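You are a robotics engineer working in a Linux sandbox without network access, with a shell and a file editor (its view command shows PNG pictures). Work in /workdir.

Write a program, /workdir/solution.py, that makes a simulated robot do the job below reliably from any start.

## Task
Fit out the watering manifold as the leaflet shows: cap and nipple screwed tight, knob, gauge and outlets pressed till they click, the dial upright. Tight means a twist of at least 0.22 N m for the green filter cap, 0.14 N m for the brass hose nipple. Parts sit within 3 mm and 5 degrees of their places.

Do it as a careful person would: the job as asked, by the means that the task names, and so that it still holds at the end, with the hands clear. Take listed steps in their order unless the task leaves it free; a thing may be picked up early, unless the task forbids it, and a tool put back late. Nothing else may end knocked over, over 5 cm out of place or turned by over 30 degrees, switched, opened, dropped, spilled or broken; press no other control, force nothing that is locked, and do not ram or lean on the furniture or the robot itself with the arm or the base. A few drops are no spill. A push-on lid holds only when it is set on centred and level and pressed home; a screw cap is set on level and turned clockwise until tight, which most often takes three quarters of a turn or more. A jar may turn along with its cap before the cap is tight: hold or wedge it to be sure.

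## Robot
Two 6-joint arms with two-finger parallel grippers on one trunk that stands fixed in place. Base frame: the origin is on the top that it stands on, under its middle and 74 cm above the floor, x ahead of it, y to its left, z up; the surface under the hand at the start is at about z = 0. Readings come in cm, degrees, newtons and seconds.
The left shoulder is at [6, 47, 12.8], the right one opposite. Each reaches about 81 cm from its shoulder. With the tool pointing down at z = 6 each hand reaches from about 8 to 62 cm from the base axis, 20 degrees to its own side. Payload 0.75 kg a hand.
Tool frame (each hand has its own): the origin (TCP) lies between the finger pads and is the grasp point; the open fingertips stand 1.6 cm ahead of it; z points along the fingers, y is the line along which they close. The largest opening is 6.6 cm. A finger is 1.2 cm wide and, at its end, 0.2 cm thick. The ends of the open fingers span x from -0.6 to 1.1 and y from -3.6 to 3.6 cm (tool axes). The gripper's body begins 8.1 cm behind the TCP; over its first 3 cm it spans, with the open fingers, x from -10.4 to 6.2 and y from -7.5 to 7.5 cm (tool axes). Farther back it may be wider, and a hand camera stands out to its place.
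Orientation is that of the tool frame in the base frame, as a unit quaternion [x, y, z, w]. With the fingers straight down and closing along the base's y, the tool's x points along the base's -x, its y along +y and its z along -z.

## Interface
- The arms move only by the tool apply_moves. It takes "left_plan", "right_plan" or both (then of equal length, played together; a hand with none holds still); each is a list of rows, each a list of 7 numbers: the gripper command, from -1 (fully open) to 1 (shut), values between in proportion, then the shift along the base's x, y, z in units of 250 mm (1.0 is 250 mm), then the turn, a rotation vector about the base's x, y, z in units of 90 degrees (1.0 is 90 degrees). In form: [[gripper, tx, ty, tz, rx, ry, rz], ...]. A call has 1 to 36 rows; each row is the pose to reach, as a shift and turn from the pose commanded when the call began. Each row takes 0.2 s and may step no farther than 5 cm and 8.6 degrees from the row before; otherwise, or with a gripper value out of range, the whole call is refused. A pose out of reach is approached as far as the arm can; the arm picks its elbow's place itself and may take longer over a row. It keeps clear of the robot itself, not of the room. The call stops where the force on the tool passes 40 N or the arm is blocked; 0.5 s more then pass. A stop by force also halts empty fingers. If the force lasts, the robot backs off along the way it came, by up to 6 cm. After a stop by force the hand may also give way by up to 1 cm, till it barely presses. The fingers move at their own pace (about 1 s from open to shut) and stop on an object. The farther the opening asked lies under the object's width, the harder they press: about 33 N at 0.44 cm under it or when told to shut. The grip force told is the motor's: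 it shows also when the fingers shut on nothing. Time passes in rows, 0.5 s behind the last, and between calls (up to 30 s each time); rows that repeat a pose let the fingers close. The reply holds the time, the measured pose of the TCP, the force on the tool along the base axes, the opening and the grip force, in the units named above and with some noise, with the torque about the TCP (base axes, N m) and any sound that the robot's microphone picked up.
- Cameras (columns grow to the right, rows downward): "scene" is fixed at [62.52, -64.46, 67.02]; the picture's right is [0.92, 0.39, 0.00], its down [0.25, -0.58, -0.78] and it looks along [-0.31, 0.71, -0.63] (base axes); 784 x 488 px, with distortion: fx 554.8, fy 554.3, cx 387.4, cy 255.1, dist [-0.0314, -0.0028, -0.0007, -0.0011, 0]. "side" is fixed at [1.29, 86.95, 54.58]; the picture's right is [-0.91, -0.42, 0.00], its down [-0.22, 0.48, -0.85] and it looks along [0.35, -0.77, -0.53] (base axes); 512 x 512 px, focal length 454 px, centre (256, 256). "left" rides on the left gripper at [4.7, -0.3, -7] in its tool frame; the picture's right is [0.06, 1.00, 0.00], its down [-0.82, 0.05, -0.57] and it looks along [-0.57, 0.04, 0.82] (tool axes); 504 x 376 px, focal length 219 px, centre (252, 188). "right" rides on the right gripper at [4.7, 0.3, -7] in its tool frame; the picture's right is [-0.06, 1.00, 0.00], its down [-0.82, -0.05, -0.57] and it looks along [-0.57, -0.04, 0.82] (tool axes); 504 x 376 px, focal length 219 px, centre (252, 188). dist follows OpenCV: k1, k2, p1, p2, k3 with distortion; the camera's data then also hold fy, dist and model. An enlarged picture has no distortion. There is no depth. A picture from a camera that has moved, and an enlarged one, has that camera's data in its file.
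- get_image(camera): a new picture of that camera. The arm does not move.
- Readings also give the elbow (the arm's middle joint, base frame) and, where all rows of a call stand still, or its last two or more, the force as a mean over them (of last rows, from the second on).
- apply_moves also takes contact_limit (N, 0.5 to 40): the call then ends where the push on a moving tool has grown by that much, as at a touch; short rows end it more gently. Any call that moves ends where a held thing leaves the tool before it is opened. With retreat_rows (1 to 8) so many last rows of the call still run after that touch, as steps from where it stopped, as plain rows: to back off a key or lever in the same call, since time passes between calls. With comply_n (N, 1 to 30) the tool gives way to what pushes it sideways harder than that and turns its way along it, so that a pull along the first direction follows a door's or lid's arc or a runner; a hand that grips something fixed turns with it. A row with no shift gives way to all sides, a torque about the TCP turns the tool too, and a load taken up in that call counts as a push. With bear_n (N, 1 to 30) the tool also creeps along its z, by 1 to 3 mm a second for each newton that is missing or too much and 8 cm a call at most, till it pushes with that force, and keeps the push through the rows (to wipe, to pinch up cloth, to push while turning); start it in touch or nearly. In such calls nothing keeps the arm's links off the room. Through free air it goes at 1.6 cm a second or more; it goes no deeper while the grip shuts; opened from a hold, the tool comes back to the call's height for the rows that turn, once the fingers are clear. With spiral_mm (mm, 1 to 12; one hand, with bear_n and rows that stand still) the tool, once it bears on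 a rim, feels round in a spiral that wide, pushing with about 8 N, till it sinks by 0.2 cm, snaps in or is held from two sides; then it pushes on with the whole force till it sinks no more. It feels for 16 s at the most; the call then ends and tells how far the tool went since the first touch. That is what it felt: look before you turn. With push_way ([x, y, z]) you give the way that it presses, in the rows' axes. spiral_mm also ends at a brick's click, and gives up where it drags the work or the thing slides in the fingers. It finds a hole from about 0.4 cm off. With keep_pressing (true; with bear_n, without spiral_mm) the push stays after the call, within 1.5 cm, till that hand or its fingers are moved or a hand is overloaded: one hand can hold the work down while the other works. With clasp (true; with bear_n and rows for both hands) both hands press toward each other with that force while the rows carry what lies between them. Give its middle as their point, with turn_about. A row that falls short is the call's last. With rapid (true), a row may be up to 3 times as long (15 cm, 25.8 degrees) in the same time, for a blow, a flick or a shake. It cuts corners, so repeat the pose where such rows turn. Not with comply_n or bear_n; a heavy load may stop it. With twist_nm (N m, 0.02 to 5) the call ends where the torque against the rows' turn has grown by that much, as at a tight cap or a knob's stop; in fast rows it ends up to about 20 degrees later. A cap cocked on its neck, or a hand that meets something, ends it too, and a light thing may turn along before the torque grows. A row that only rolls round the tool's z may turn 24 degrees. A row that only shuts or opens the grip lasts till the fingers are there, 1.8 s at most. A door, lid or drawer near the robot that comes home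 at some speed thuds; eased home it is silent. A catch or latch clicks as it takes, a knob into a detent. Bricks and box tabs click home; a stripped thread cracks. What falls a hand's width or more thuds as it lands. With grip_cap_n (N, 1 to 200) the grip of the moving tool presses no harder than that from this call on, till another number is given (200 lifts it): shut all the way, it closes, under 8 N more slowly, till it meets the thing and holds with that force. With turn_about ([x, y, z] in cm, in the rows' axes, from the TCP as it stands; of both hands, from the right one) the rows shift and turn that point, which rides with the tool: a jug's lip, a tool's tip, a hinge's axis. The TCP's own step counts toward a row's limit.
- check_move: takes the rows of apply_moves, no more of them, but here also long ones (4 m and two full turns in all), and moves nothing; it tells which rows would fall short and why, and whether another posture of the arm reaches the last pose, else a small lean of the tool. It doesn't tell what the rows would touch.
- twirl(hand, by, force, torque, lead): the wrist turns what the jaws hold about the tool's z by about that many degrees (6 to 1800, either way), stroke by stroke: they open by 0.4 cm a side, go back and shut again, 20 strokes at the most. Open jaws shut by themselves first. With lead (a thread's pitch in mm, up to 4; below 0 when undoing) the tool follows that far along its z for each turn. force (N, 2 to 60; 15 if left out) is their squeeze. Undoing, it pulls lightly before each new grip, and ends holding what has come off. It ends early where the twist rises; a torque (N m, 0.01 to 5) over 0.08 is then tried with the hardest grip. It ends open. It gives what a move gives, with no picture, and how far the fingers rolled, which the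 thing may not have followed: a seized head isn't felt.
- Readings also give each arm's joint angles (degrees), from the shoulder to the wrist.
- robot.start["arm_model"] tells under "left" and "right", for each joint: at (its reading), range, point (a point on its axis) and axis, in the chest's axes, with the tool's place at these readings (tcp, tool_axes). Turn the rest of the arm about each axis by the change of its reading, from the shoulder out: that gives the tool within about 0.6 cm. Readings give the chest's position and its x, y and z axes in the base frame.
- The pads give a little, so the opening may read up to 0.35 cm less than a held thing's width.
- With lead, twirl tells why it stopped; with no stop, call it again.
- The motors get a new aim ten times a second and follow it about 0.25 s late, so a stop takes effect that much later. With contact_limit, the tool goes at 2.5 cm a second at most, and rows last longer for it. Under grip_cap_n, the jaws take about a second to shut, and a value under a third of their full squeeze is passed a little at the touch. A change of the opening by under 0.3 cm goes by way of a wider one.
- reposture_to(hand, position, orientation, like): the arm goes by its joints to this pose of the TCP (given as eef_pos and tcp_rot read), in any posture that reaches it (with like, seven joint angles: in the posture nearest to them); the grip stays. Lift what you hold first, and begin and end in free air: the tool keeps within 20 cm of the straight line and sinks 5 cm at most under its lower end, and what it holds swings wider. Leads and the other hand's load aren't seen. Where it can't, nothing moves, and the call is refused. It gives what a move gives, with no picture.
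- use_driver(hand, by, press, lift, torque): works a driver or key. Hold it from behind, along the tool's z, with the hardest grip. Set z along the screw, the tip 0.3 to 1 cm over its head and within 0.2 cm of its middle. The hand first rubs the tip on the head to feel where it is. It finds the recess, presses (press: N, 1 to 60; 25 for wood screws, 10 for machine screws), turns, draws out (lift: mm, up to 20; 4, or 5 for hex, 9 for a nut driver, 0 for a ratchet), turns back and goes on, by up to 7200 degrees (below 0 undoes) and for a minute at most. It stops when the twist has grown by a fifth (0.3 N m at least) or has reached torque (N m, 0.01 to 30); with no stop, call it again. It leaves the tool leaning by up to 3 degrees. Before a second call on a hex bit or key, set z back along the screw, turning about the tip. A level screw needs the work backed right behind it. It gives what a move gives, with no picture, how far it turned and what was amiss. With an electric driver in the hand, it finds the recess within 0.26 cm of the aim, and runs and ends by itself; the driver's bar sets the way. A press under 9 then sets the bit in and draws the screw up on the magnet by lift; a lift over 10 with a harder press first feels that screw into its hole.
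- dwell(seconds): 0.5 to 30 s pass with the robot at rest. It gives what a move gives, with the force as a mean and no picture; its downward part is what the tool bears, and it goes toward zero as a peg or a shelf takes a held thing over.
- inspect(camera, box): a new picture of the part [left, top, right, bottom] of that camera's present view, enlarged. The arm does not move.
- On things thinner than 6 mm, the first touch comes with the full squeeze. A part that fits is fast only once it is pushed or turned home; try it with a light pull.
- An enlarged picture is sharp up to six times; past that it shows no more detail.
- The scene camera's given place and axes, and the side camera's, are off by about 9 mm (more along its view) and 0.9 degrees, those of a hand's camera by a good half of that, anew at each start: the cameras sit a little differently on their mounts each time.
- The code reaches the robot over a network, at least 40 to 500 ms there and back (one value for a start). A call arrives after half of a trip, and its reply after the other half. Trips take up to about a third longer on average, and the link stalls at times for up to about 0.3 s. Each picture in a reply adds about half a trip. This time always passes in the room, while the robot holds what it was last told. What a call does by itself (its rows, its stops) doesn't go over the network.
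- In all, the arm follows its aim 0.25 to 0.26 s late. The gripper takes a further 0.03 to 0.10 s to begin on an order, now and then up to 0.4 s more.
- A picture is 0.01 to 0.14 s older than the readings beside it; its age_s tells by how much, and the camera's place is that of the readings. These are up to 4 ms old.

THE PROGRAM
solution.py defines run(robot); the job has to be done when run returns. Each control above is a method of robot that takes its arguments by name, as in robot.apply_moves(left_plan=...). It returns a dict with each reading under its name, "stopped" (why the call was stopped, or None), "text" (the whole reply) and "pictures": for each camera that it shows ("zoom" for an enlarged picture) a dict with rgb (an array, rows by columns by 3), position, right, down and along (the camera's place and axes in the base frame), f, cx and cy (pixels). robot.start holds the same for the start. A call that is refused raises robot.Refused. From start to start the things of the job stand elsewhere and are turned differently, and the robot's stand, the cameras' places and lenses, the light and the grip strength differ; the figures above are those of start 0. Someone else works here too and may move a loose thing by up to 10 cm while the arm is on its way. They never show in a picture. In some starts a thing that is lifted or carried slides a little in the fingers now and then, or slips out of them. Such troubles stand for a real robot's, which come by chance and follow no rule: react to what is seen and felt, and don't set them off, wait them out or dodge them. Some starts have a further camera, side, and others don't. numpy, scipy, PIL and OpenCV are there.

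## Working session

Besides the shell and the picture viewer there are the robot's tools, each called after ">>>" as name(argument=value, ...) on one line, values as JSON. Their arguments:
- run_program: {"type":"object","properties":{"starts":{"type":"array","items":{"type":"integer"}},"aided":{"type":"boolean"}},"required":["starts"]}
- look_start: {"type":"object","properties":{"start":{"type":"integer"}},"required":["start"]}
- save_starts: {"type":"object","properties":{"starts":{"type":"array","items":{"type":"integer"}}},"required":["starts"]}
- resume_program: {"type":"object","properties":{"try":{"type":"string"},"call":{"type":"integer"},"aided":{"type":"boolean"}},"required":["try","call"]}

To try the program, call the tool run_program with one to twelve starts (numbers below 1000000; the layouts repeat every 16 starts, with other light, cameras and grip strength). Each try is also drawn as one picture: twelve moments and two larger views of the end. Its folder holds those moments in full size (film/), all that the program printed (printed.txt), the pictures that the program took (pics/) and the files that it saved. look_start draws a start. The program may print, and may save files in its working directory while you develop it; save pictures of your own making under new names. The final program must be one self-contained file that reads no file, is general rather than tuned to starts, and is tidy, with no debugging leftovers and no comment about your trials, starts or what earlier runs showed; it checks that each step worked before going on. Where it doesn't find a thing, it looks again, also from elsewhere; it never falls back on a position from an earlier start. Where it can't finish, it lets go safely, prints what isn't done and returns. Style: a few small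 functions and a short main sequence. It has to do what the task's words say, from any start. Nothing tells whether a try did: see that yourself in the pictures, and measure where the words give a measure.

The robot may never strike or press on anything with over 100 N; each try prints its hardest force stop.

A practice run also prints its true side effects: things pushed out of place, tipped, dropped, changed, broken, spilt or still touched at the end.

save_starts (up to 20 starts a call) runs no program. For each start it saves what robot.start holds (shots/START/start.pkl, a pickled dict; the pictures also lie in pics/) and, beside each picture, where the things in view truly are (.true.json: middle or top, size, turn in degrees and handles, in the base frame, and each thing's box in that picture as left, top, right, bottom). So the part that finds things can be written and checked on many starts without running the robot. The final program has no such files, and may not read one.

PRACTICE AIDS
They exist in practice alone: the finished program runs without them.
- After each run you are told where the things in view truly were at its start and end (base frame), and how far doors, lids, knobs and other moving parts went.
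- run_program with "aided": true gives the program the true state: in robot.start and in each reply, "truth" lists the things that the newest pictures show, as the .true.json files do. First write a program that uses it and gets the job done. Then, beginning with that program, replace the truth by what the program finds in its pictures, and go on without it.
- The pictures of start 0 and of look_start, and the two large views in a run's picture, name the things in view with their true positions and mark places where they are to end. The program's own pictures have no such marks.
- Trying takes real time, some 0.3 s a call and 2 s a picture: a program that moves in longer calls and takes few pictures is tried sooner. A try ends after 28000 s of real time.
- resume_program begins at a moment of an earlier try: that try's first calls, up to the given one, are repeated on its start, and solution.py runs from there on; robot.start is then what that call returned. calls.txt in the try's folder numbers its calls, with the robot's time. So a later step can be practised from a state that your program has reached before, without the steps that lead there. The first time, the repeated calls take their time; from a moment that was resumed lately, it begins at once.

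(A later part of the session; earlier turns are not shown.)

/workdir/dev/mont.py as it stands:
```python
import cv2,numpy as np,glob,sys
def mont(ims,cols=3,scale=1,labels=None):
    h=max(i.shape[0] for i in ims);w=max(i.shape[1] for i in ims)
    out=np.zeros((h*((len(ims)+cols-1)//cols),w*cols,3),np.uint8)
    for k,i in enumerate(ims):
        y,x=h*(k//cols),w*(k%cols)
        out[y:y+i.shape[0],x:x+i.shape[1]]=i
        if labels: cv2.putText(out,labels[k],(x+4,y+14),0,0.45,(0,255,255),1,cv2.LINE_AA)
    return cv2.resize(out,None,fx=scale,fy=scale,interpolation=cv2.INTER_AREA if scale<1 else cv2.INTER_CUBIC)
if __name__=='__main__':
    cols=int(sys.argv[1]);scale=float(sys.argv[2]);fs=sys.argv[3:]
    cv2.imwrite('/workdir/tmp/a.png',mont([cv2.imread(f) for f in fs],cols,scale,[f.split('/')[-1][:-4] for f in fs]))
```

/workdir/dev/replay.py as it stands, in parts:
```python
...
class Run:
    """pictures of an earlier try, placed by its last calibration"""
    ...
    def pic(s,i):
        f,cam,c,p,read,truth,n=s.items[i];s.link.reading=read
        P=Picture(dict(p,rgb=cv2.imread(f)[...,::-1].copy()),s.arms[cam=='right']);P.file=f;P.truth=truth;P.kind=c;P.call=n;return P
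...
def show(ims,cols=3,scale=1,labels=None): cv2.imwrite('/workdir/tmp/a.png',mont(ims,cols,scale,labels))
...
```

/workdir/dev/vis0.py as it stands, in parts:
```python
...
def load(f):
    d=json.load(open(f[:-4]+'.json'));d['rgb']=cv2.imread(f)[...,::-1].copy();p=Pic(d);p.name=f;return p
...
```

>>> run_program(starts=[68,74,73,76,78,79], aided=true)

```text
start 68: the program ran to its end; ended at 1084 s after 574 calls; force stops 0; side effects: none; picture: runs/025_start68/film.png
truly, at the start (base frame, cm): yellow filter screen middle [60.7, 25.4, 2.9], turned 29.0 degrees; orange seal ring middle [12.9, 4.5, 0.3], turned 12.0 degrees; green filter cap middle [19.8, 19.8, 2.0], turned 113.0 degrees; brass hose nipple middle [18.2, 40.9, 2.1], turned 5.0 degrees; black tap knob middle [32.4, 12.1, 2.5], turned -33.0 degrees; pressure gauge middle [49.7, 4.0, 2.0], turned -41.0 degrees; white blanking plug middle [41.1, -39.7, 1.5], turned 123.0 degrees; white blanking plug middle [23.9, 4.3, 1.5], turned 65.0 degrees; red dripper middle [53.7, -34.4, 2.1], turned -22.0 degrees; red dripper middle [12.0, -28.2, 2.1], turned 166.0 degrees; red dripper middle [24.4, -1.5, 2.1], turned 25.0 degrees; blue mister middle [38.2, -28.2, 4.2], turned -116.0 degrees; blue mister middle [45.4, -25.4, 4.2], turned -116.0 degrees; blue mister middle [42.9, -30.5, 4.2], turned -116.0 degrees; outlet block middle [37.1, -24.5, 0.9], turned -116.0 degrees; fitting block middle [41.5, 34.5, 0.9], turned -90.0 degrees
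truly, at the end (base frame, cm): yellow filter screen middle [36.5, 10.4, 5.9], turned 28.0 degrees; orange seal ring middle [36.5, 10.5, 5.5], turned 12.0 degrees; green filter cap middle [36.5, 10.4, 7.7], turned 106.0 degrees; brass hose nipple middle [36.5, 21.2, 6.7], turned 9.0 degrees; black tap knob middle [36.5, 16.2, 5.9], turned -115.0 degrees; pressure gauge middle [36.5, 4.4, 6.2], turned -91.0 degrees; white blanking plug middle [39.5, -4.4, 5.7], turned 122.0 degrees; white blanking plug middle [33.5, -8.6, 5.7], turned 62.0 degrees; red dripper middle [33.5, -4.4, 6.3], turned 47.0 degrees; red dripper middle [33.5, -12.8, 6.3], turned -151.0 degrees; red dripper middle [33.5, -0.2, 6.3], turned 55.0 degrees; blue mister middle [39.5, -0.2, 7.8], turned -127.0 degrees; blue mister middle [39.5, -12.8, 7.8], turned -63.0 degrees; blue mister middle [39.5, -8.6, 7.8], turned -116.0 degrees; eye nut middle [26.5, -46.5, 1.8], turned 0.0 degrees; eye nut middle [26.5, -53.5, 1.8], turned 0.0 degrees
The manifold is fitted out.
calls 575 real 1746 cpu 216

start 74: the program ran to its end; ended at 1564 s after 761 calls; force stops 0; side effects: none; picture: runs/025_start74/film.png
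truly, at the start (base frame, cm): yellow filter screen middle [7.4, 34.3, 2.9], turned 67.0 degrees; orange seal ring middle [30.6, 25.8, 0.3], turned -29.0 degrees; green filter cap middle [21.4, 4.5, 2.0], turned -167.0 degrees; brass hose nipple middle [58.9, 31.2, 1.3], turned 16.0 degrees; black tap knob middle [16.3, 15.1, 1.7], turned -164.0 degrees; pressure gauge middle [34.9, 12.2, 2.8], turned -116.0 degrees; white blanking plug middle [20.3, -19.0, 1.5], turned -121.0 degrees; white blanking plug middle [10.9, -29.4, 1.5], turned -27.0 degrees; red dripper middle [31.1, -18.1, 2.9], turned 30.0 degrees; red dripper middle [51.9, -34.6, 2.1], turned 172.0 degrees; red dripper middle [32.0, -49.8, 2.1], turned 153.0 degrees; blue mister middle [36.9, -35.9, 4.2], turned -83.0 degrees; blue mister middle [41.4, -29.7, 4.2], turned -83.0 degrees; blue mister middle [42.0, -35.3, 4.2], turned -83.0 degrees; outlet block middle [34.0, -33.4, 0.9], turned -83.0 degrees; manifold leaflet middle [58.1, -5.0, 13.3], turned -91.0 degrees
truly, at the end (base frame, cm): yellow filter screen middle [31.4, 0.4, 5.9], turned 171.0 degrees; orange seal ring middle [31.5, 0.4, 5.5], turned -34.0 degrees; green filter cap middle [31.5, 0.4, 7.7], turned -178.0 degrees; brass hose nipple middle [31.5, 11.2, 6.7], turned -147.0 degrees; black tap knob middle [31.5, 6.2, 5.9], turned 142.0 degrees; pressure gauge middle [37.9, 18.6, 2.0], turned 66.0 degrees; white blanking plug middle [34.5, -14.4, 5.7], turned -119.0 degrees; white blanking plug middle [28.5, -18.6, 5.7], turned -33.0 degrees; red dripper middle [28.5, -10.2, 6.3], turned 29.0 degrees; red dripper middle [28.5, -22.8, 6.3], turned -146.0 degrees; red dripper middle [28.5, -14.4, 6.3], turned -44.0 degrees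; blue mister middle [34.5, -10.2, 7.8], turned -80.0 degrees; blue mister middle [34.5, -18.6, 7.8], turned -85.0 degrees; blue mister middle [34.5, -22.8, 7.8], turned -10.0 degrees; eye nut middle [21.5, -56.5, 1.8], turned 0.0 degrees; dark slat middle [33.2, -60.1, 0.8], turned -89.0 degrees
gauge: no way was found to take a gauge
gauge: no way was found to take a gauge
gauge: no way was found to take a gauge
gauge: no way was found to take a gauge
gauge: no way was found to take a gauge
gauge: no way was found to take a gauge
gauge: no way was found to take a gauge
gauge: no way was found to take a gauge
gauge: no way was found to take a gauge
Not done: gauge
calls 762 real 2408 cpu 440

start 73: the program ran to its end; ended at 1362 s after 646 calls; force stops 1, the hardest at 49 N; side effects: none; picture: runs/025_start73/film.png
truly, at the start (base frame, cm): yellow filter screen middle [25.1, 24.3, 2.9], turned -97.0 degrees; orange seal ring middle [21.1, 41.3, 0.3], turned -23.0 degrees; green filter cap middle [43.4, 16.2, 2.0], turned 82.0 degrees; brass hose nipple middle [16.6, 9.6, 2.1], turned -108.0 degrees; black tap knob middle [19.1, 15.6, 1.7], turned -28.0 degrees; pressure gauge middle [54.6, 30.0, 2.0], turned 17.0 degrees; white blanking plug middle [8.1, -12.2, 1.5], turned 153.0 degrees; white blanking plug middle [13.8, -13.4, 1.5], turned 86.0 degrees; red dripper middle [45.4, -33.3, 2.1], turned 8.0 degrees; red dripper middle [43.4, 1.9, 2.1], turned -58.0 degrees; red dripper middle [47.9, -28.5, 2.1], turned 168.0 degrees; blue mister middle [35.9, -26.9, 4.2], turned -88.0 degrees; blue mister middle [41.0, -21.1, 4.2], turned -88.0 degrees; blue mister middle [41.1, -26.7, 4.2], turned -88.0 degrees; outlet block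 middle [33.3, -24.2, 0.9], turned -88.0 degrees; manifold leaflet middle [58.6, 4.2, 13.3], turned -86.0 degrees
truly, at the end (base frame, cm): yellow filter screen middle [31.5, 10.4, 5.9], turned -101.0 degrees; orange seal ring middle [31.4, 10.5, 5.5], turned -6.0 degrees; green filter cap middle [31.5, 10.4, 7.7], turned 134.0 degrees; brass hose nipple middle [31.5, 21.2, 6.7], turned -129.0 degrees; black tap knob middle [31.5, 16.2, 5.9], turned -88.0 degrees; pressure gauge middle [31.5, 4.4, 6.2], turned -91.0 degrees; white blanking plug middle [28.5, -8.6, 5.7], turned 147.0 degrees; white blanking plug middle [34.5, -4.4, 5.7], turned 86.0 degrees; red dripper middle [28.5, -4.4, 6.3], turned 64.0 degrees; red dripper middle [28.5, -0.2, 6.3], turned 12.0 degrees; red dripper middle [28.5, -12.8, 6.3], turned 110.0 degrees; blue mister middle [34.5, -0.2, 7.8], turned -76.0 degrees; blue mister middle [34.5, -8.6, 7.8], turned -73.0 degrees; blue mister middle [34.5, -12.8, 7.8], turned -38.0 degrees; dark slat middle [28.0, -50.5, 0.8], turned -92.0 degrees; dark slat middle [33.2, -50.1, 0.8], turned -89.0 degrees
gauge: the left arm was stopped: stopped in row 10 (left hand): the force on the tool passed its limit at 49 N (the readings are from after the stop); the commanded pose is now the measured one
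The manifold is fitted out.
calls 647 real 2018 cpu 280

start 76: the program ran to its end; ended at 1092 s after 529 calls; force stops 0; side effects: none; picture: runs/025_start76/film.png
truly, at the start (base frame, cm): yellow filter screen middle [19.6, 26.1, 2.9], turned 42.0 degrees; orange seal ring middle [32.3, 49.9, 0.3], turned 10.0 degrees; green filter cap middle [16.3, 19.6, 2.0], turned -96.0 degrees; brass hose nipple middle [49.1, 34.4, 2.1], turned 136.0 degrees; black tap knob middle [23.1, 33.5, 1.7], turned 58.0 degrees; pressure gauge middle [43.1, 2.9, 2.0], turned 106.0 degrees; white blanking plug middle [44.6, -11.6, 1.5], turned -160.0 degrees; white blanking plug middle [10.4, -31.6, 1.5], turned -6.0 degrees; red dripper middle [25.3, -6.9, 2.1], turned 146.0 degrees; red dripper middle [40.6, -15.0, 2.1], turned -161.0 degrees; red dripper middle [41.6, -7.7, 2.1], turned -155.0 degrees; blue mister middle [35.3, -32.1, 4.2], turned -102.0 degrees; blue mister middle [41.6, -27.7, 4.2], turned -102.0 degrees; blue mister middle [40.4, -33.2, 4.2], turned -102.0 degrees; outlet block middle [33.4, -28.8, 0.9], turned -102.0 degrees; manifold leaflet middle [59.6, 4.5, 13.3], turned -89.0 degrees
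truly, at the end (base frame, cm): yellow filter screen middle [31.5, 10.4, 5.9], turned 35.0 degrees; orange seal ring middle [31.5, 10.5, 5.5], turned 10.0 degrees; green filter cap middle [31.5, 10.4, 7.7], turned -106.0 degrees; brass hose nipple middle [31.5, 21.2, 6.7], turned 119.0 degrees; black tap knob middle [31.5, 16.2, 5.9], turned -18.0 degrees; pressure gauge middle [31.5, 4.4, 6.2], turned -90.0 degrees; white blanking plug middle [34.5, -4.4, 5.7], turned -112.0 degrees; white blanking plug middle [28.5, -8.6, 5.7], turned -59.0 degrees; red dripper middle [28.5, -0.2, 6.3], turned 179.0 degrees; red dripper middle [28.5, -4.4, 6.3], turned -84.0 degrees; red dripper middle [28.5, -12.8, 6.3], turned -100.0 degrees; blue mister middle [34.5, -0.2, 7.8], turned -106.0 degrees; blue mister middle [34.5, -12.8, 7.8], turned -45.0 degrees; blue mister middle [34.5, -8.6, 7.8], turned -102.0 degrees; dark slat middle [28.0, -50.5, 0.8], turned -92.0 degrees; dark slat middle [33.2, -50.1, 0.8], turned -89.0 degrees
The manifold is fitted out.
calls 530 real 1680 cpu 195

start 78: the program ran to its end; ended at 1103 s after 589 calls; force stops 0; side effects: none; picture: runs/025_start78/film.png
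truly, at the start (base frame, cm): yellow filter screen middle [12.0, 35.4, 2.9], turned 19.0 degrees; orange seal ring middle [17.9, 3.0, 0.3], turned -7.0 degrees; green filter cap middle [21.5, 13.1, 2.0], turned -59.0 degrees; brass hose nipple middle [20.4, 22.9, 2.1], turned -62.0 degrees; black tap knob middle [50.5, 32.7, 1.7], turned 17.0 degrees; pressure gauge middle [44.0, 17.3, 2.0], turned 117.0 degrees; white blanking plug middle [19.3, -24.7, 1.5], turned -81.0 degrees; white blanking plug middle [19.9, -8.8, 1.5], turned 28.0 degrees; red dripper middle [42.9, -14.9, 2.1], turned 79.0 degrees; red dripper middle [9.9, -1.4, 2.1], turned -100.0 degrees; red dripper middle [24.3, -22.8, 2.1], turned -2.0 degrees; blue mister middle [42.4, -32.8, 4.2], turned -116.0 degrees; blue mister middle [49.5, -30.0, 4.2], turned -116.0 degrees; blue mister middle [47.1, -35.0, 4.2], turned -116.0 degrees; manifold leaflet middle [58.3, 7.3, 13.3], turned -91.0 degrees; fitting block middle [36.5, 34.5, 0.9], turned -90.0 degrees
truly, at the end (base frame, cm): yellow filter screen middle [31.5, 10.5, 5.9], turned 59.0 degrees; orange seal ring middle [31.5, 10.4, 5.5], turned -11.0 degrees; green filter cap middle [31.5, 10.4, 7.7], turned -68.0 degrees; brass hose nipple middle [31.5, 21.2, 6.7], turned -53.0 degrees; black tap knob middle [31.5, 16.2, 5.9], turned -15.0 degrees; pressure gauge middle [31.5, 4.4, 6.2], turned -91.0 degrees; white blanking plug middle [28.5, -8.6, 5.7], turned -84.0 degrees; white blanking plug middle [34.5, -4.4, 5.7], turned 33.0 degrees; red dripper middle [28.5, -4.4, 6.3], turned 144.0 degrees; red dripper middle [28.5, -12.8, 6.3], turned -38.0 degrees; red dripper middle [28.5, -0.2, 6.3], turned 24.0 degrees; blue mister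 middle [34.5, -0.2, 7.8], turned -120.0 degrees; blue mister middle [34.5, -12.8, 7.8], turned -62.0 degrees; blue mister middle [34.5, -8.6, 7.8], turned -119.0 degrees; dark slat middle [33.2, -50.1, 0.8], turned -89.0 degrees; dark slat middle [28.0, -50.5, 0.8], turned -92.0 degrees
screen: the screen was not gripped
The manifold is fitted out.
calls 590 real 1760 cpu 252

start 79: the program ran to its end; ended at 1123 s after 600 calls; force stops 0; side effects: none; picture: runs/025_start79/film.png
truly, at the start (base frame, cm): yellow filter screen middle [24.7, 15.3, 2.9], turned 164.0 degrees; orange seal ring middle [60.5, 43.3, 0.3], turned -162.0 degrees; green filter cap middle [49.8, 29.1, 2.0], turned -29.0 degrees; brass hose nipple middle [20.1, 39.1, 2.1], turned -92.0 degrees; black tap knob middle [32.2, 55.8, 1.7], turned -108.0 degrees; pressure gauge middle [47.1, 14.0, 2.0], turned 2.0 degrees; white blanking plug middle [27.2, -15.7, 1.5], turned -101.0 degrees; white blanking plug middle [12.2, -16.2, 1.5], turned -109.0 degrees; red dripper middle [23.9, 9.4, 2.1], turned 25.0 degrees; red dripper middle [41.9, -2.9, 2.9], turned 146.0 degrees; red dripper middle [22.7, -2.0, 2.1], turned -59.0 degrees; blue mister middle [43.8, -19.7, 4.2], turned -90.0 degrees; blue mister middle [49.0, -14.1, 4.2], turned -90.0 degrees; blue mister middle [49.0, -19.7, 4.2], turned -90.0 degrees; outlet block middle [41.2, -16.9, 0.9], turned -90.0 degrees; manifold leaflet middle [64.4, 14.0, 13.3], turned -90.0 degrees
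truly, at the end (base frame, cm): yellow filter screen middle [36.5, 20.3, 5.9], turned 171.0 degrees; orange seal ring middle [36.4, 20.5, 5.5], turned 109.0 degrees; green filter cap middle [36.5, 20.4, 7.7], turned 102.0 degrees; brass hose nipple middle [36.5, 31.2, 6.7], turned -78.0 degrees; black tap knob middle [36.5, 26.2, 5.9], turned 97.0 degrees; pressure gauge middle [36.5, 14.4, 6.2], turned -91.0 degrees; white blanking plug middle [39.5, 5.6, 5.7], turned -66.0 degrees; white blanking plug middle [33.5, 1.4, 5.7], turned -120.0 degrees; red dripper middle [33.5, 5.6, 6.3], turned -50.0 degrees; red dripper middle [33.5, 9.8, 6.3], turned 159.0 degrees; red dripper middle [33.5, -2.8, 6.3], turned -133.0 degrees; blue mister middle [39.5, 9.8, 7.8], turned -37.0 degrees; blue mister middle [39.5, 1.4, 7.8], turned -88.0 degrees; blue mister middle [39.5, -2.8, 7.8], turned -30.0 degrees; eye nut middle [26.5, -43.5, 1.8], turned 0.0 degrees; slat basket floor middle [36.5, -60.0, 4.9], turned -90.0 degrees
The manifold is fitted out.
calls 601 real 1771 cpu 198
```

```bash
cd /workdir; echo 74; awk '/^== nipple/{p=1} /^== plug/{p=0} p' runs/025_start74/say.txt | grep -v "held\|manifold\|miss\|regrip\|found" | cut -c1-180 | head -60; echo; echo 73; awk '/^== gauge/{p=1} /^== plug/{p=0} p' runs/025_start73/say.txt | cut -c1-180 | head -24; echo 78;  awk '/^== screen/{p=1} /^== cap/{p=0} p' runs/025_start78/say.txt | cut -c1-180 | head -16; grep -h "twists\|stroke" runs/025_*/say.txt | cut -c1-110 | grep -v "stroke 3"
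```

```text
74
== nipple call 190 t 378.3 cpu 84
   likeness 0.39/0.45/180 0.41/0.38/3 0.77/0.69/107 0.78/0.70/107 0.77/0.69/107
 study nipple left share 0.78 [56.57 31.14  1.81] axis [ 0.95  0.14 -0.29] T[58.9, 31.2] tilt 107 yaw 16.0 z[-0.8, 3.3] call 194
 plan direct inf relay 8.5 8
 pick left [188.3   0. ] (1.3, 0, 0) share 0.82 [-0.01  0.06 -0.09] call 197 t 430.7
  at [ 0.19 -0.02  0.03]
  width 2.78 T[58.9, 31.3] tilt 107 yaw 19.0 z[-0.8, 3.3]
 set down [15.9   2.1   1.44] [0.5  0.87 0.  ]

== nipple call 210 t 457.3 cpu 121
   likeness 0.34/0.36/85 0.77/0.58/103
 study nipple left share 0.77 [15.53  2.97  1.75] axis [ 0.56  0.8  -0.22] T[16.9, 4.6] tilt 107 yaw 121.0 z[-1.3, 3.8] call 214
 plan direct inf relay 8.6 28
 pick left [ 54.72 -35.  ] (1.3, 0, 0) share 0.72 [ 0.04  0.1  -0.13] call 217 t 485.2
  at [ 0.02  0.03 -0.12]
  width 2.77 T[16.9, 4.6] tilt 107 yaw 121.0 z[-1.3, 3.8]
 set down [16.45  3.05  0.72] [0.25 0.43 0.87]

== nipple call 228 t 509.1 cpu 134
   likeness 0.32/0.36/158 0.37/0.38/26 0.78/0.68/0 0.78/0.68/0 0.78/0.68/0
 study nipple left share 0.78 [16.26  2.32  0.07] axis [-0. -0.  1.] T[16.5, 2.3] tilt 0 yaw -144.0 z[0.0, 4.2] call 232
 pick left [0. 0.] (1.3, 0, 0) share 0.75 [ 0.09 -0.   -0.14] call 235 t 552.5
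  at [-0.03  0.09  0.05]
  width 2.72 T[16.5, 2.4] tilt 0 yaw -145.0 z[0.0, 4.2]
  bear4 0.49 0 T[31.5, 11.2] tilt 0 yaw -147.0 z[5.2, 9.4]
  in 0.49 0 T[31.5, 11.2] tilt 0 yaw -147.0 z[5.2, 9.4] call 256
  stroke 218 h 0.38 twist 0.02 w 2.71 T[31.5, 11.2] tilt 0 yaw -6.0 z[5.1, 9.3]
  stroke 328 h 0.20 twist 0.03 w 2.75 T[31.5, 11.2] tilt 0 yaw 23.0 z[4.9, 9.1]
  stroke 328 h 0.02 twist 0.05 w 2.73 T[31.5, 11.2] tilt 0 yaw 53.0 z[4.7, 8.9]
   STOP stopped in row 18 (left hand): the torque grew by the amount asked; the commanded pose is now the measured one call 276
  stroke 189 h 0.00 twist -0.26 w 2.71 T[31.5, 11.2] tilt 0 yaw -140.0 z[4.6, 8.8]
  twists [0.   0.22 0.25 0.34 0.29 0.46 0.41] w 2.78 T[31.5, 11.2] tilt 0 yaw -147.0 z[4.6, 8.8]
  seated? share 0.71 [ 0.06  0.   -0.11] T[31.5, 11.2] tilt 0 yaw -147.0 z[4.6, 8.8]

== knob call 289 t 657.5 cpu 175
   likeness 0.36/0.38/179 0.74/0.64/1
 study knob left share 0.74 [16.07 15.07  0.07] axis [0.02 0.02 1.  ] T[16.3, 15.1] tilt 0 yaw -164.0 z[0.0, 3.3] call 293
 pick left [345.  10.] (1.3, 0, 0) share 0.67 [0.04 0.06 0.03] call 296 t 676.4
  at [-0.07 -0.11 -0.03]
  width 2.86 T[16.3, 15.0] tilt 1 yaw -164.0 z[0.0, 3.3]
  bear4 1.17 0 T[31.5, 6.1] tilt 3 yaw 142.0 z[5.2, 8.7]
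  in 0.11 1 T[31.5, 6.2] tilt 0 yaw 142.0 z[4.2, 7.5] call 317
  seated? share 0.69 [0.05 0.14 0.03] T[31.5, 6.2] tilt 0 yaw 142.0 z[4.2, 7.5]

== gauge call 321 t 710.7 cpu 187
   likeness 0.28/0.21/4 0.23/0.21/169 0.48/0.45/34 0.50/0.50/100 0.51/0.48/100
 study gauge left share 0.50 [32.62 10.05  2.67] axis [ 0.    0.99 -0.17] T[37.9, 18.6] tilt 180 yaw 66.0 z[0.0, 3.9] call 325
   likeness 0.70/0.70/1 0.77/0.78/180
 study gauge left share 0.77 [37.67 18.67  3.86] axis [-0.  0. -1.] T[37.9, 18.6] tilt 180 yaw 66.0 z[0.0, 3.9] call 369
 plan direct inf relay inf 47

== gauge call 371 t 837.0 cpu 254
   likeness 0.65/0.63/1 0.76/0.72/180
 study gauge left share 0.76 [37.65 18.67  3.87] axis [ 0. -0. -1.] T[37.9, 18.6] tilt 180 yaw 66.0 z[0.0, 3.9] call 375
 plan direct inf relay inf 47

== gauge call 377 t 855.4 cpu 262
   likeness 0.67/0.54/0 0.77/0.54/179
 study gauge left share 0.77 [37.76 18.67  3.88] axis [-0.03  0.   -1.  ] T[37.9, 18.6] tilt 180 yaw 66.0 z[0.0, 3.9] call 421
 plan direct inf relay inf 45

73
== gauge call 278 t 553.5 cpu 102
   likeness 0.59/0.39/178 0.91/0.92/0
 study gauge left share 0.91 [54.68 30.    0.18] axis [-0. -0.  1.] T[54.6, 30.0] tilt 0 yaw 17.0 z[0.0, 3.9] call 282
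   dial 1.99 107.2
 plan direct 13.3 relay 3.8 31
 pick left [ 75. -25.] (1.3, 0, 0) share 0.97 [0.07 0.17 0.07] call 285 t 581.3
  at [-0.01  0.05  0.02]
  width 3.85 T[54.6, 30.0] tilt 2 yaw 18.0 z[-0.1, 4.0]
   held 0.58 0.82 0.99 > 0.99 SLID [ 3.84  5.83 -1.87] [ 0.31 -0.17  0.66] w 3.83 T[17.3, 4.0] tilt 3 yaw -71.0 z[5.5, 9.7] call 291
   dial 1.96 -1.0
   held 0.97 0.95 > 0.97  [ 0.14 -0.19  0.04] [-0.01 -0.   -0.03] w 3.83 T[17.2, 4.1] tilt 6 yaw -71.0 z[3.8, 8.1] call 293
   dial 1.96 0.1
 set down [17.  4.  0.] [0. 0. 1.]

== gauge call 297 t 608.4 cpu 114
   likeness 0.08/0.18/5 0.28/0.29/172 0.60/0.51/96 0.69/0.80/91 0.70/0.82/91
 study gauge left share 0.70 [16.44  4.1   2.06] axis [-1.   -0.06 -0.01] T[14.5, 4.0] tilt 90 yaw -86.0 z[-0.5, 4.5] call 301
 plan direct inf relay 10.7 20
 pick left [3.57 0.  ] (1.3, 0, 0) share 0.81 [ 0.06 -0.02 -0.04] call 304 t 652.9
  at [0.03 0.04 0.07]
  width 3.83 T[14.5, 4.1] tilt 90 yaw -87.0 z[-0.5, 4.5]
   held 0.66 0.94 > 0.94  [-1.36  1.03  0.08] [-0.1   0.01  0.33] w 3.82 T[16.9, 3.8] tilt 88 yaw 151.0 z[4.4, 9.5] call 310
 set down [15.98  2.24  1.99] [0.5  0.87 0.  ]

78
== screen call 99 t 182.7 cpu 61
   likeness 0.97/0.96/0 0.98/0.95/180
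 study screen left share 0.97 [12.37 35.53 -0.04] axis [ 0.01 -0.01  1.  ] T[12.0, 35.4] tilt 0 yaw 19.0 z[0.0, 5.8] call 103
 pick left [315. -12.] (1.3, 0, 0) share 0.99 [0.03 0.04 0.04] call 106 t 208.5
  at [0.   0.07 3.45]
  width 0.0 T[12.0, 35.4] tilt 0 yaw 19.0 z[0.0, 5.8]
TROUBLE the screen was not gripped call 115

== screen call 117 t 223.9 cpu 68
   likeness 0.98/0.83/0 0.98/0.88/178
 study screen left share 0.98 [12.49 35.69 -0.11] axis [-0.01 -0.03  1.  ] T[12.0, 35.4] tilt 0 yaw 19.0 z[0.0, 5.8] call 121
 pick left [315. -25.] (1.3, 0, 0) share 1.00 [-0.07 -0.16  0.07] call 124 t 241.9
  at [-0.04 -0.01  0.03]
  width 2.28 T[12.0, 35.4] tilt 1 yaw 19.0 z[0.0, 5.9]
   held 0.92 0.99 > 0.99  [-0.19 -0.1   3.28] [ 0.01 -0.11  0.04] w 2.28 T[31.7, 10.2] tilt 1 yaw 62.0 z[9.7, 15.6] call 130
   held 0.98 0.99 > 0.99  [ 0.01  0.11 -0.08] [0.01 0.01 0.01] w 2.28 T[31.7, 10.3] tilt 0 yaw 66.0 z[8.1, 14.0] call 132
  stroke 206 h 0.31 twist -0.02 w 4.48 T[36.5, 10.4] tilt 0 yaw -92.0 z[6.2, 10.2]
  stroke 220 h 0.00 twist -0.27 w 4.44 T[36.5, 10.4] tilt 0 yaw 110.0 z[5.7, 9.7]
  twists [0.   0.24 0.29 0.42 0.52] w 4.48 T[36.5, 10.4] tilt 0 yaw 106.0 z[5.7, 9.7]
  stroke 190 h 0.41 twist 0.09 w 2.83 T[36.5, 21.2] tilt 0 yaw -179.0 z[5.1, 9.3]
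  stroke 227 h 0.00 twist -0.16 w 2.77 T[36.5, 21.2] tilt 0 yaw 22.0 z[4.6, 8.8]
  twists [0.   0.19 0.18 0.24 0.27 0.26 0.26 0.25 0.28 0.33 0.31 0.35 0.34] w 2.8 T[36.5, 21.2] tilt 0 yaw 9.0
  stroke 217 h 0.38 twist 0.08 w 4.48 T[31.5, 10.4] tilt 0 yaw -73.0 z[6.2, 10.2]
  stroke 209 h 0.00 twist -0.20 w 4.45 T[31.5, 10.4] tilt 0 yaw 142.0 z[5.7, 9.7]
  twists [0.   0.27 0.3  0.37 0.4  0.48 0.47] w 4.62 T[31.5, 10.4] tilt 0 yaw 135.0 z[5.7, 9.7]
  stroke 199 h 0.45 twist 0.08 w 2.77 T[31.5, 21.2] tilt 0 yaw 31.0 z[5.1, 9.3]
  stroke 211 h 0.00 twist -0.20 w 2.72 T[31.5, 21.2] tilt 0 yaw -119.0 z[4.6, 8.8]
  twists [0.   0.18 0.21 0.27 0.22 0.1  0.13 0.09 0.21 0.21 0.27 0.32 0.24 0.32 0.24] w 2.76 T[31.5, 21.2] til
  stroke 223 h 0.42 twist 0.04 w 4.59 T[31.5, 0.4] tilt 0 yaw -34.0 z[6.2, 10.2]
  stroke 204 h 0.00 twist -0.19 w 4.52 T[31.5, 0.4] tilt 0 yaw -169.0 z[5.7, 9.7]
  twists [0.   0.19 0.22 0.3  0.33 0.41 0.52 0.6 ] w 4.58 T[31.5, 0.4] tilt 0 yaw -178.0 z[5.7, 9.7]
  stroke 218 h 0.38 twist 0.02 w 2.71 T[31.5, 11.2] tilt 0 yaw -6.0 z[5.1, 9.3]
  stroke 189 h 0.00 twist -0.26 w 2.71 T[31.5, 11.2] tilt 0 yaw -140.0 z[4.6, 8.8]
  twists [0.   0.22 0.25 0.34 0.29 0.46 0.41] w 2.78 T[31.5, 11.2] tilt 0 yaw -147.0 z[4.6, 8.8]
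  stroke 218 h 0.38 twist 0.10 w 4.48 T[31.5, 10.4] tilt 0 yaw 45.0 z[6.2, 10.2]
  stroke 207 h 0.00 twist -0.27 w 4.45 T[31.5, 10.4] tilt 0 yaw -100.0 z[5.7, 9.7]
  twists [0.   0.23 0.33 0.41 0.45 0.51] w 4.6 T[31.5, 10.4] tilt 0 yaw -105.0 z[5.7, 9.7]
  stroke 213 h 0.36 twist 0.09 w 2.71 T[31.5, 21.2] tilt 0 yaw -93.0 z[5.1, 9.3]
  stroke 197 h 0.00 twist -0.20 w 2.71 T[31.5, 21.2] tilt 0 yaw 131.0 z[4.6, 8.8]
  twists [0.   0.18 0.23 0.25 0.24 0.25 0.25 0.27 0.31 0.43 0.48] w 2.78 T[31.5, 21.2] tilt 0 yaw 119.0 z[4.6,
  stroke 224 h 0.35 twist 0.06 w 4.46 T[31.5, 10.4] tilt 0 yaw 78.0 z[6.2, 10.2]
  stroke 204 h 0.00 twist -0.65 w 4.49 T[31.5, 10.4] tilt 0 yaw -68.0 z[5.7, 9.7]
  twists [0.   0.27 0.26 0.3  0.36 0.41 0.52 0.55] w 4.46 T[31.5, 10.4] tilt 0 yaw -68.0 z[5.7, 9.7]
  stroke 212 h 0.36 twist 0.09 w 2.77 T[31.5, 21.2] tilt 0 yaw 93.0 z[5.1, 9.3]
  stroke 192 h 0.00 twist -0.20 w 2.81 T[31.5, 21.2] tilt 0 yaw -42.0 z[4.6, 8.8]
  twists [0.   0.2  0.24 0.28 0.29 0.3  0.25 0.31 0.37 0.4 ] w 2.81 T[31.5, 21.2] tilt 0 yaw -53.0 z[4.6, 8.8]
  stroke 207 h 0.45 twist 0.05 w 4.57 T[36.5, 20.4] tilt 0 yaw -97.0 z[6.2, 10.2]
  stroke 225 h 0.00 twist -0.30 w 4.45 T[36.5, 20.4] tilt 0 yaw 107.0 z[5.7, 9.7]
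  twists [0.   0.24 0.29 0.33 0.47 0.51] w 4.45 T[36.5, 20.4] tilt 0 yaw 102.0 z[5.7, 9.7]
  stroke 189 h 0.42 twist 0.07 w 2.8 T[36.5, 31.2] tilt 0 yaw 93.0 z[5.1, 9.3]
  stroke 226 h 0.00 twist -0.28 w 2.8 T[36.5, 31.2] tilt 0 yaw -69.0 z[4.6, 8.8]
  twists [0.   0.3  0.29 0.27 0.26 0.3  0.32 0.3  0.3  0.32 0.33 0.33 0.33 0.36 0.36] w 2.76 T[36.5, 31.2] til
```

```bash
cd /workdir/dev; cat z4.py; cat > z6.py <<'E'
import pickle,sys
L=pickle.load(open('/workdir/runs/%s/log.pkl'%sys.argv[1],'rb')); last=None
for n,(name,k,r,_) in enumerate(L):
    for t in r.get('truth') or []:
        if t['name'].endswith(sys.argv[2]):
            s=(t['centre'],t['tilt'],t['yaw'])
            if s!=last: print(n+1,r.get('time_s'),s)
            last=s
E
python3 z6.py 025_start74 gauge | head -20; grep -n "^==" ../runs/025_start74/say.txt | head -9
```

```text
import pickle,numpy as np,sys
L=pickle.load(open('/workdir/runs/%s/log.pkl'%sys.argv[1],'rb'))
for n in range(int(sys.argv[2]),int(sys.argv[3])):
    name,k,r,_=L[n]
    if name!='apply_moves': print(n+1,name); continue
    a='left' if 'left_plan' in k else 'right'; P=np.array(k[a+'_plan'])
    print(n+1,len(P),'g%.1f'%(3.3*(1-P[-1,0])),(P[-1,1:4]*25).round(1),(P[-1,4:]*90).round(),{x:y for x,y in k.items() if 'plan' not in x and x!='push_way'},r[a+'_eef_pos'],'F',r[a+'_force'],'Mz',r[a+'_moment'][2],'w',r[a+'_width'],r[a+'_finger_force'],'STOP' if r['stopped'] else '')
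1 0.0 ([34.9, 12.2, 2.8], 0, -116.0)
272 634.8 ([37.9, 18.6, 2.0], 180, 66.0)
4:== ring call 35 t 65.9 cpu 22
36:== screen call 100 t 187.1 cpu 62
54:== cap call 131 t 250.8 cpu 73
82:== nipple call 190 t 378.3 cpu 84
92:== nipple call 210 t 457.3 cpu 121
102:== nipple call 228 t 509.1 cpu 134
133:== knob call 289 t 657.5 cpu 175
154:== gauge call 321 t 710.7 cpu 187
171:== gauge call 371 t 837.0 cpu 254
```

```bash
cd /workdir/dev; python3 z4.py 025_start74 253 277; python3 - <<'E'
import pickle
L=pickle.load(open('/workdir/runs/025_start74/log.pkl','rb'))
for n in range(250,275):
    print(n+1,L[n][2].get('heard'),[(t['centre'],t['tilt']) for t in L[n][2].get('truth') or [] if 'gauge' in t['name']])
E
cat > q8.py <<'E'
from replay import *
R=Run('025_start74')
I=[i for i,t in enumerate(R.items) if 240<t[-1]<290]
show([R.pic(i).rgb[...,::-1] for i in I[-6:]],3,.9,[str(R.items[i][-1]) for i in I[-6:]])
E
python3 q8.py
```

```text
254 get_image
255 1 g0.0 [-0. -0. -0.] [0. 0. 0.] {} [31.21, 10.92, 8.41] F [-0.2, 0.2, 3.2] Mz 0.01 w 2.72 30.8 
256 7 g0.0 [0. 0. 0.] [0. 0. 0.] {'bear_n': 4} [31.24, 10.94, 7.22] F [-0.1, 0.6, 13.7] Mz -0.01 w 2.71 30.4 
257 1 g0.0 [0. 0. 0.] [0. 0. 0.] {} [31.24, 10.94, 7.22] F [1.0, -1.5, 13.9] Mz 0.0 w 2.71 31.0 
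258 19 g0.0 [-0.  -0.  -0.1] [  -1.   -5. -219.] {'twist_nm': 0.1} [31.39, 10.91, 7.06] F [1.1, -1.4, 9.2] Mz 0.02 w 2.71 31.0 
259 1 g4.1 [0. 0. 0.] [0. 0. 0.] {} [31.37, 10.9, 7.07] F [-0.6, 1.5, -0.1] Mz 0.0 w 4.02 0.0 
260 17 g4.1 [0. 0. 0.] [  1.   4. 329.] {} [31.24, 11.01, 6.41] F [2.9, -3.1, 1.6] Mz 0.01 w 4.02 0.0 
261 7 g4.1 [ 0.1 -0.1  0.8] [-1. -0. -0.] {} [31.23, 10.85, 7.69] F [0.2, -0.6, 3.8] Mz 0.01 w 4.02 0.0 
262 6 g4.1 [ 0.1  0.1 -0.4] [ 0.  0. -0.] {} [31.32, 10.93, 7.26] F [-0.3, -0.7, 3.4] Mz -0.01 w 4.02 0.0 
263 1 g0.0 [0. 0. 0.] [0. 0. 0.] {} [31.35, 10.94, 7.21] F [1.6, -3.0, 6.5] Mz -0.03 w 2.79 30.8 
264 28 g0.0 [-0.  -0.  -0.2] [  -3.   -8. -329.] {'twist_nm': 0.1} [31.37, 10.95, 6.94] F [3.5, -5.3, 9.4] Mz 0.03 w 2.75 30.3 
265 1 g4.1 [0. 0. 0.] [0. 0. 0.] {} [31.35, 10.93, 6.95] F [-0.8, 0.8, 0.0] Mz -0.03 w 4.13 0.1 
266 17 g4.1 [0. 0. 0.] [  2.   6. 329.] {} [31.39, 11.12, 6.4] F [3.6, -5.3, 1.0] Mz -0.02 w 4.13 0.0 
267 7 g4.1 [-0.1 -0.2  0.7] [-1. -1.  0.] {} [31.21, 10.86, 7.74] F [-0.4, -1.2, 3.2] Mz -0.03 w 4.13 0.0 
268 6 g4.1 [ 0.1  0.1 -0.7] [ 0.  1. -0.] {} [31.35, 10.94, 7.14] F [0.1, -0.8, 2.9] Mz -0.04 w 4.13 0.1 
269 1 g0.0 [0. 0. 0.] [0. 0. 0.] {} [31.35, 10.97, 7.04] F [1.4, -1.0, 6.1] Mz -0.03 w 2.77 31.1 
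270 28 g0.0 [-0.  -0.  -0.2] [  -3.   -7. -329.] {'twist_nm': 0.1} [31.36, 10.93, 6.77] F [2.5, -3.2, 6.6] Mz 0.05 w 2.73 30.5 
271 1 g4.1 [0. 0. 0.] [0. 0. 0.] {} [31.34, 10.92, 6.77] F [-0.8, -0.4, -0.3] Mz -0.04 w 4.14 0.1 
272 17 g4.1 [0. 0. 0.] [  2.   6. 329.] {} [31.28, 11.01, 6.17] F [1.4, -2.5, 0.5] Mz -0.02 w 4.14 0.1 
273 7 g4.1 [ 0.  -0.1  0.7] [-1. -1.  0.] {} [31.3, 10.92, 7.6] F [-0.7, 1.5, 1.9] Mz -0.01 w 4.14 0.1 
274 6 g4.1 [-0.   0.  -0.7] [ 0.  1. -0.] {} [31.39, 10.99, 6.91] F [0.1, -0.3, 2.9] Mz -0.02 w 4.14 0.1 
275 1 g0.0 [0. 0. 0.] [0. 0. 0.] {} [31.34, 10.99, 6.76] F [-1.9, 2.8, 3.9] Mz 0.03 w 2.72 30.7 
276 28 g0.0 [-0.  -0.  -0.2] [  -4.  -10. -328.] {'twist_nm': 0.1} [31.34, 10.95, 6.65] F [0.9, 1.1, -1.1] Mz -0.26 w 2.71 30.8 STOP
277 1 g4.1 [0. 0. 0.] [0. 0. 0.] {} [31.33, 10.94, 6.65] F [0.0, -0.3, -0.3] Mz -0.04 w 4.03 0.1 
251 None [([34.9, 12.2, 2.8], 0)]
252 None [([34.9, 12.2, 2.8], 0)]
253 None [([34.9, 12.2, 2.8], 0)]
254 None [([34.9, 12.2, 2.8], 0)]
255 None [([34.9, 12.2, 2.8], 0)]
256 None [([34.9, 12.2, 2.8], 0)]
257 None [([34.9, 12.2, 2.8], 0)]
258 None [([34.9, 12.2, 2.8], 0)]
259 None [([34.9, 12.2, 2.8], 0)]
260 None [([34.9, 12.2, 2.8], 0)]
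261 None [([34.9, 12.2, 2.8], 0)]
262 None [([34.9, 12.2, 2.8], 0)]
263 None [([34.9, 12.2, 2.8], 0)]
264 None [([34.9, 12.2, 2.8], 0)]
265 None [([34.9, 12.2, 2.8], 0)]
266 None [([34.9, 12.2, 2.8], 0)]
267 None [([34.9, 12.2, 2.8], 0)]
268 None [([34.9, 12.2, 2.8], 0)]
269 None [([34.9, 12.2, 2.8], 0)]
270 None [([34.9, 12.2, 2.8], 0)]
271 None [([34.9, 12.2, 2.8], 0)]
272 None [([37.9, 18.6, 2.0], 180)]
273 None [([37.9, 18.6, 2.0], 180)]
274 None [([37.9, 18.6, 2.0], 180)]
275 None [([37.9, 18.6, 2.0], 180)]
```

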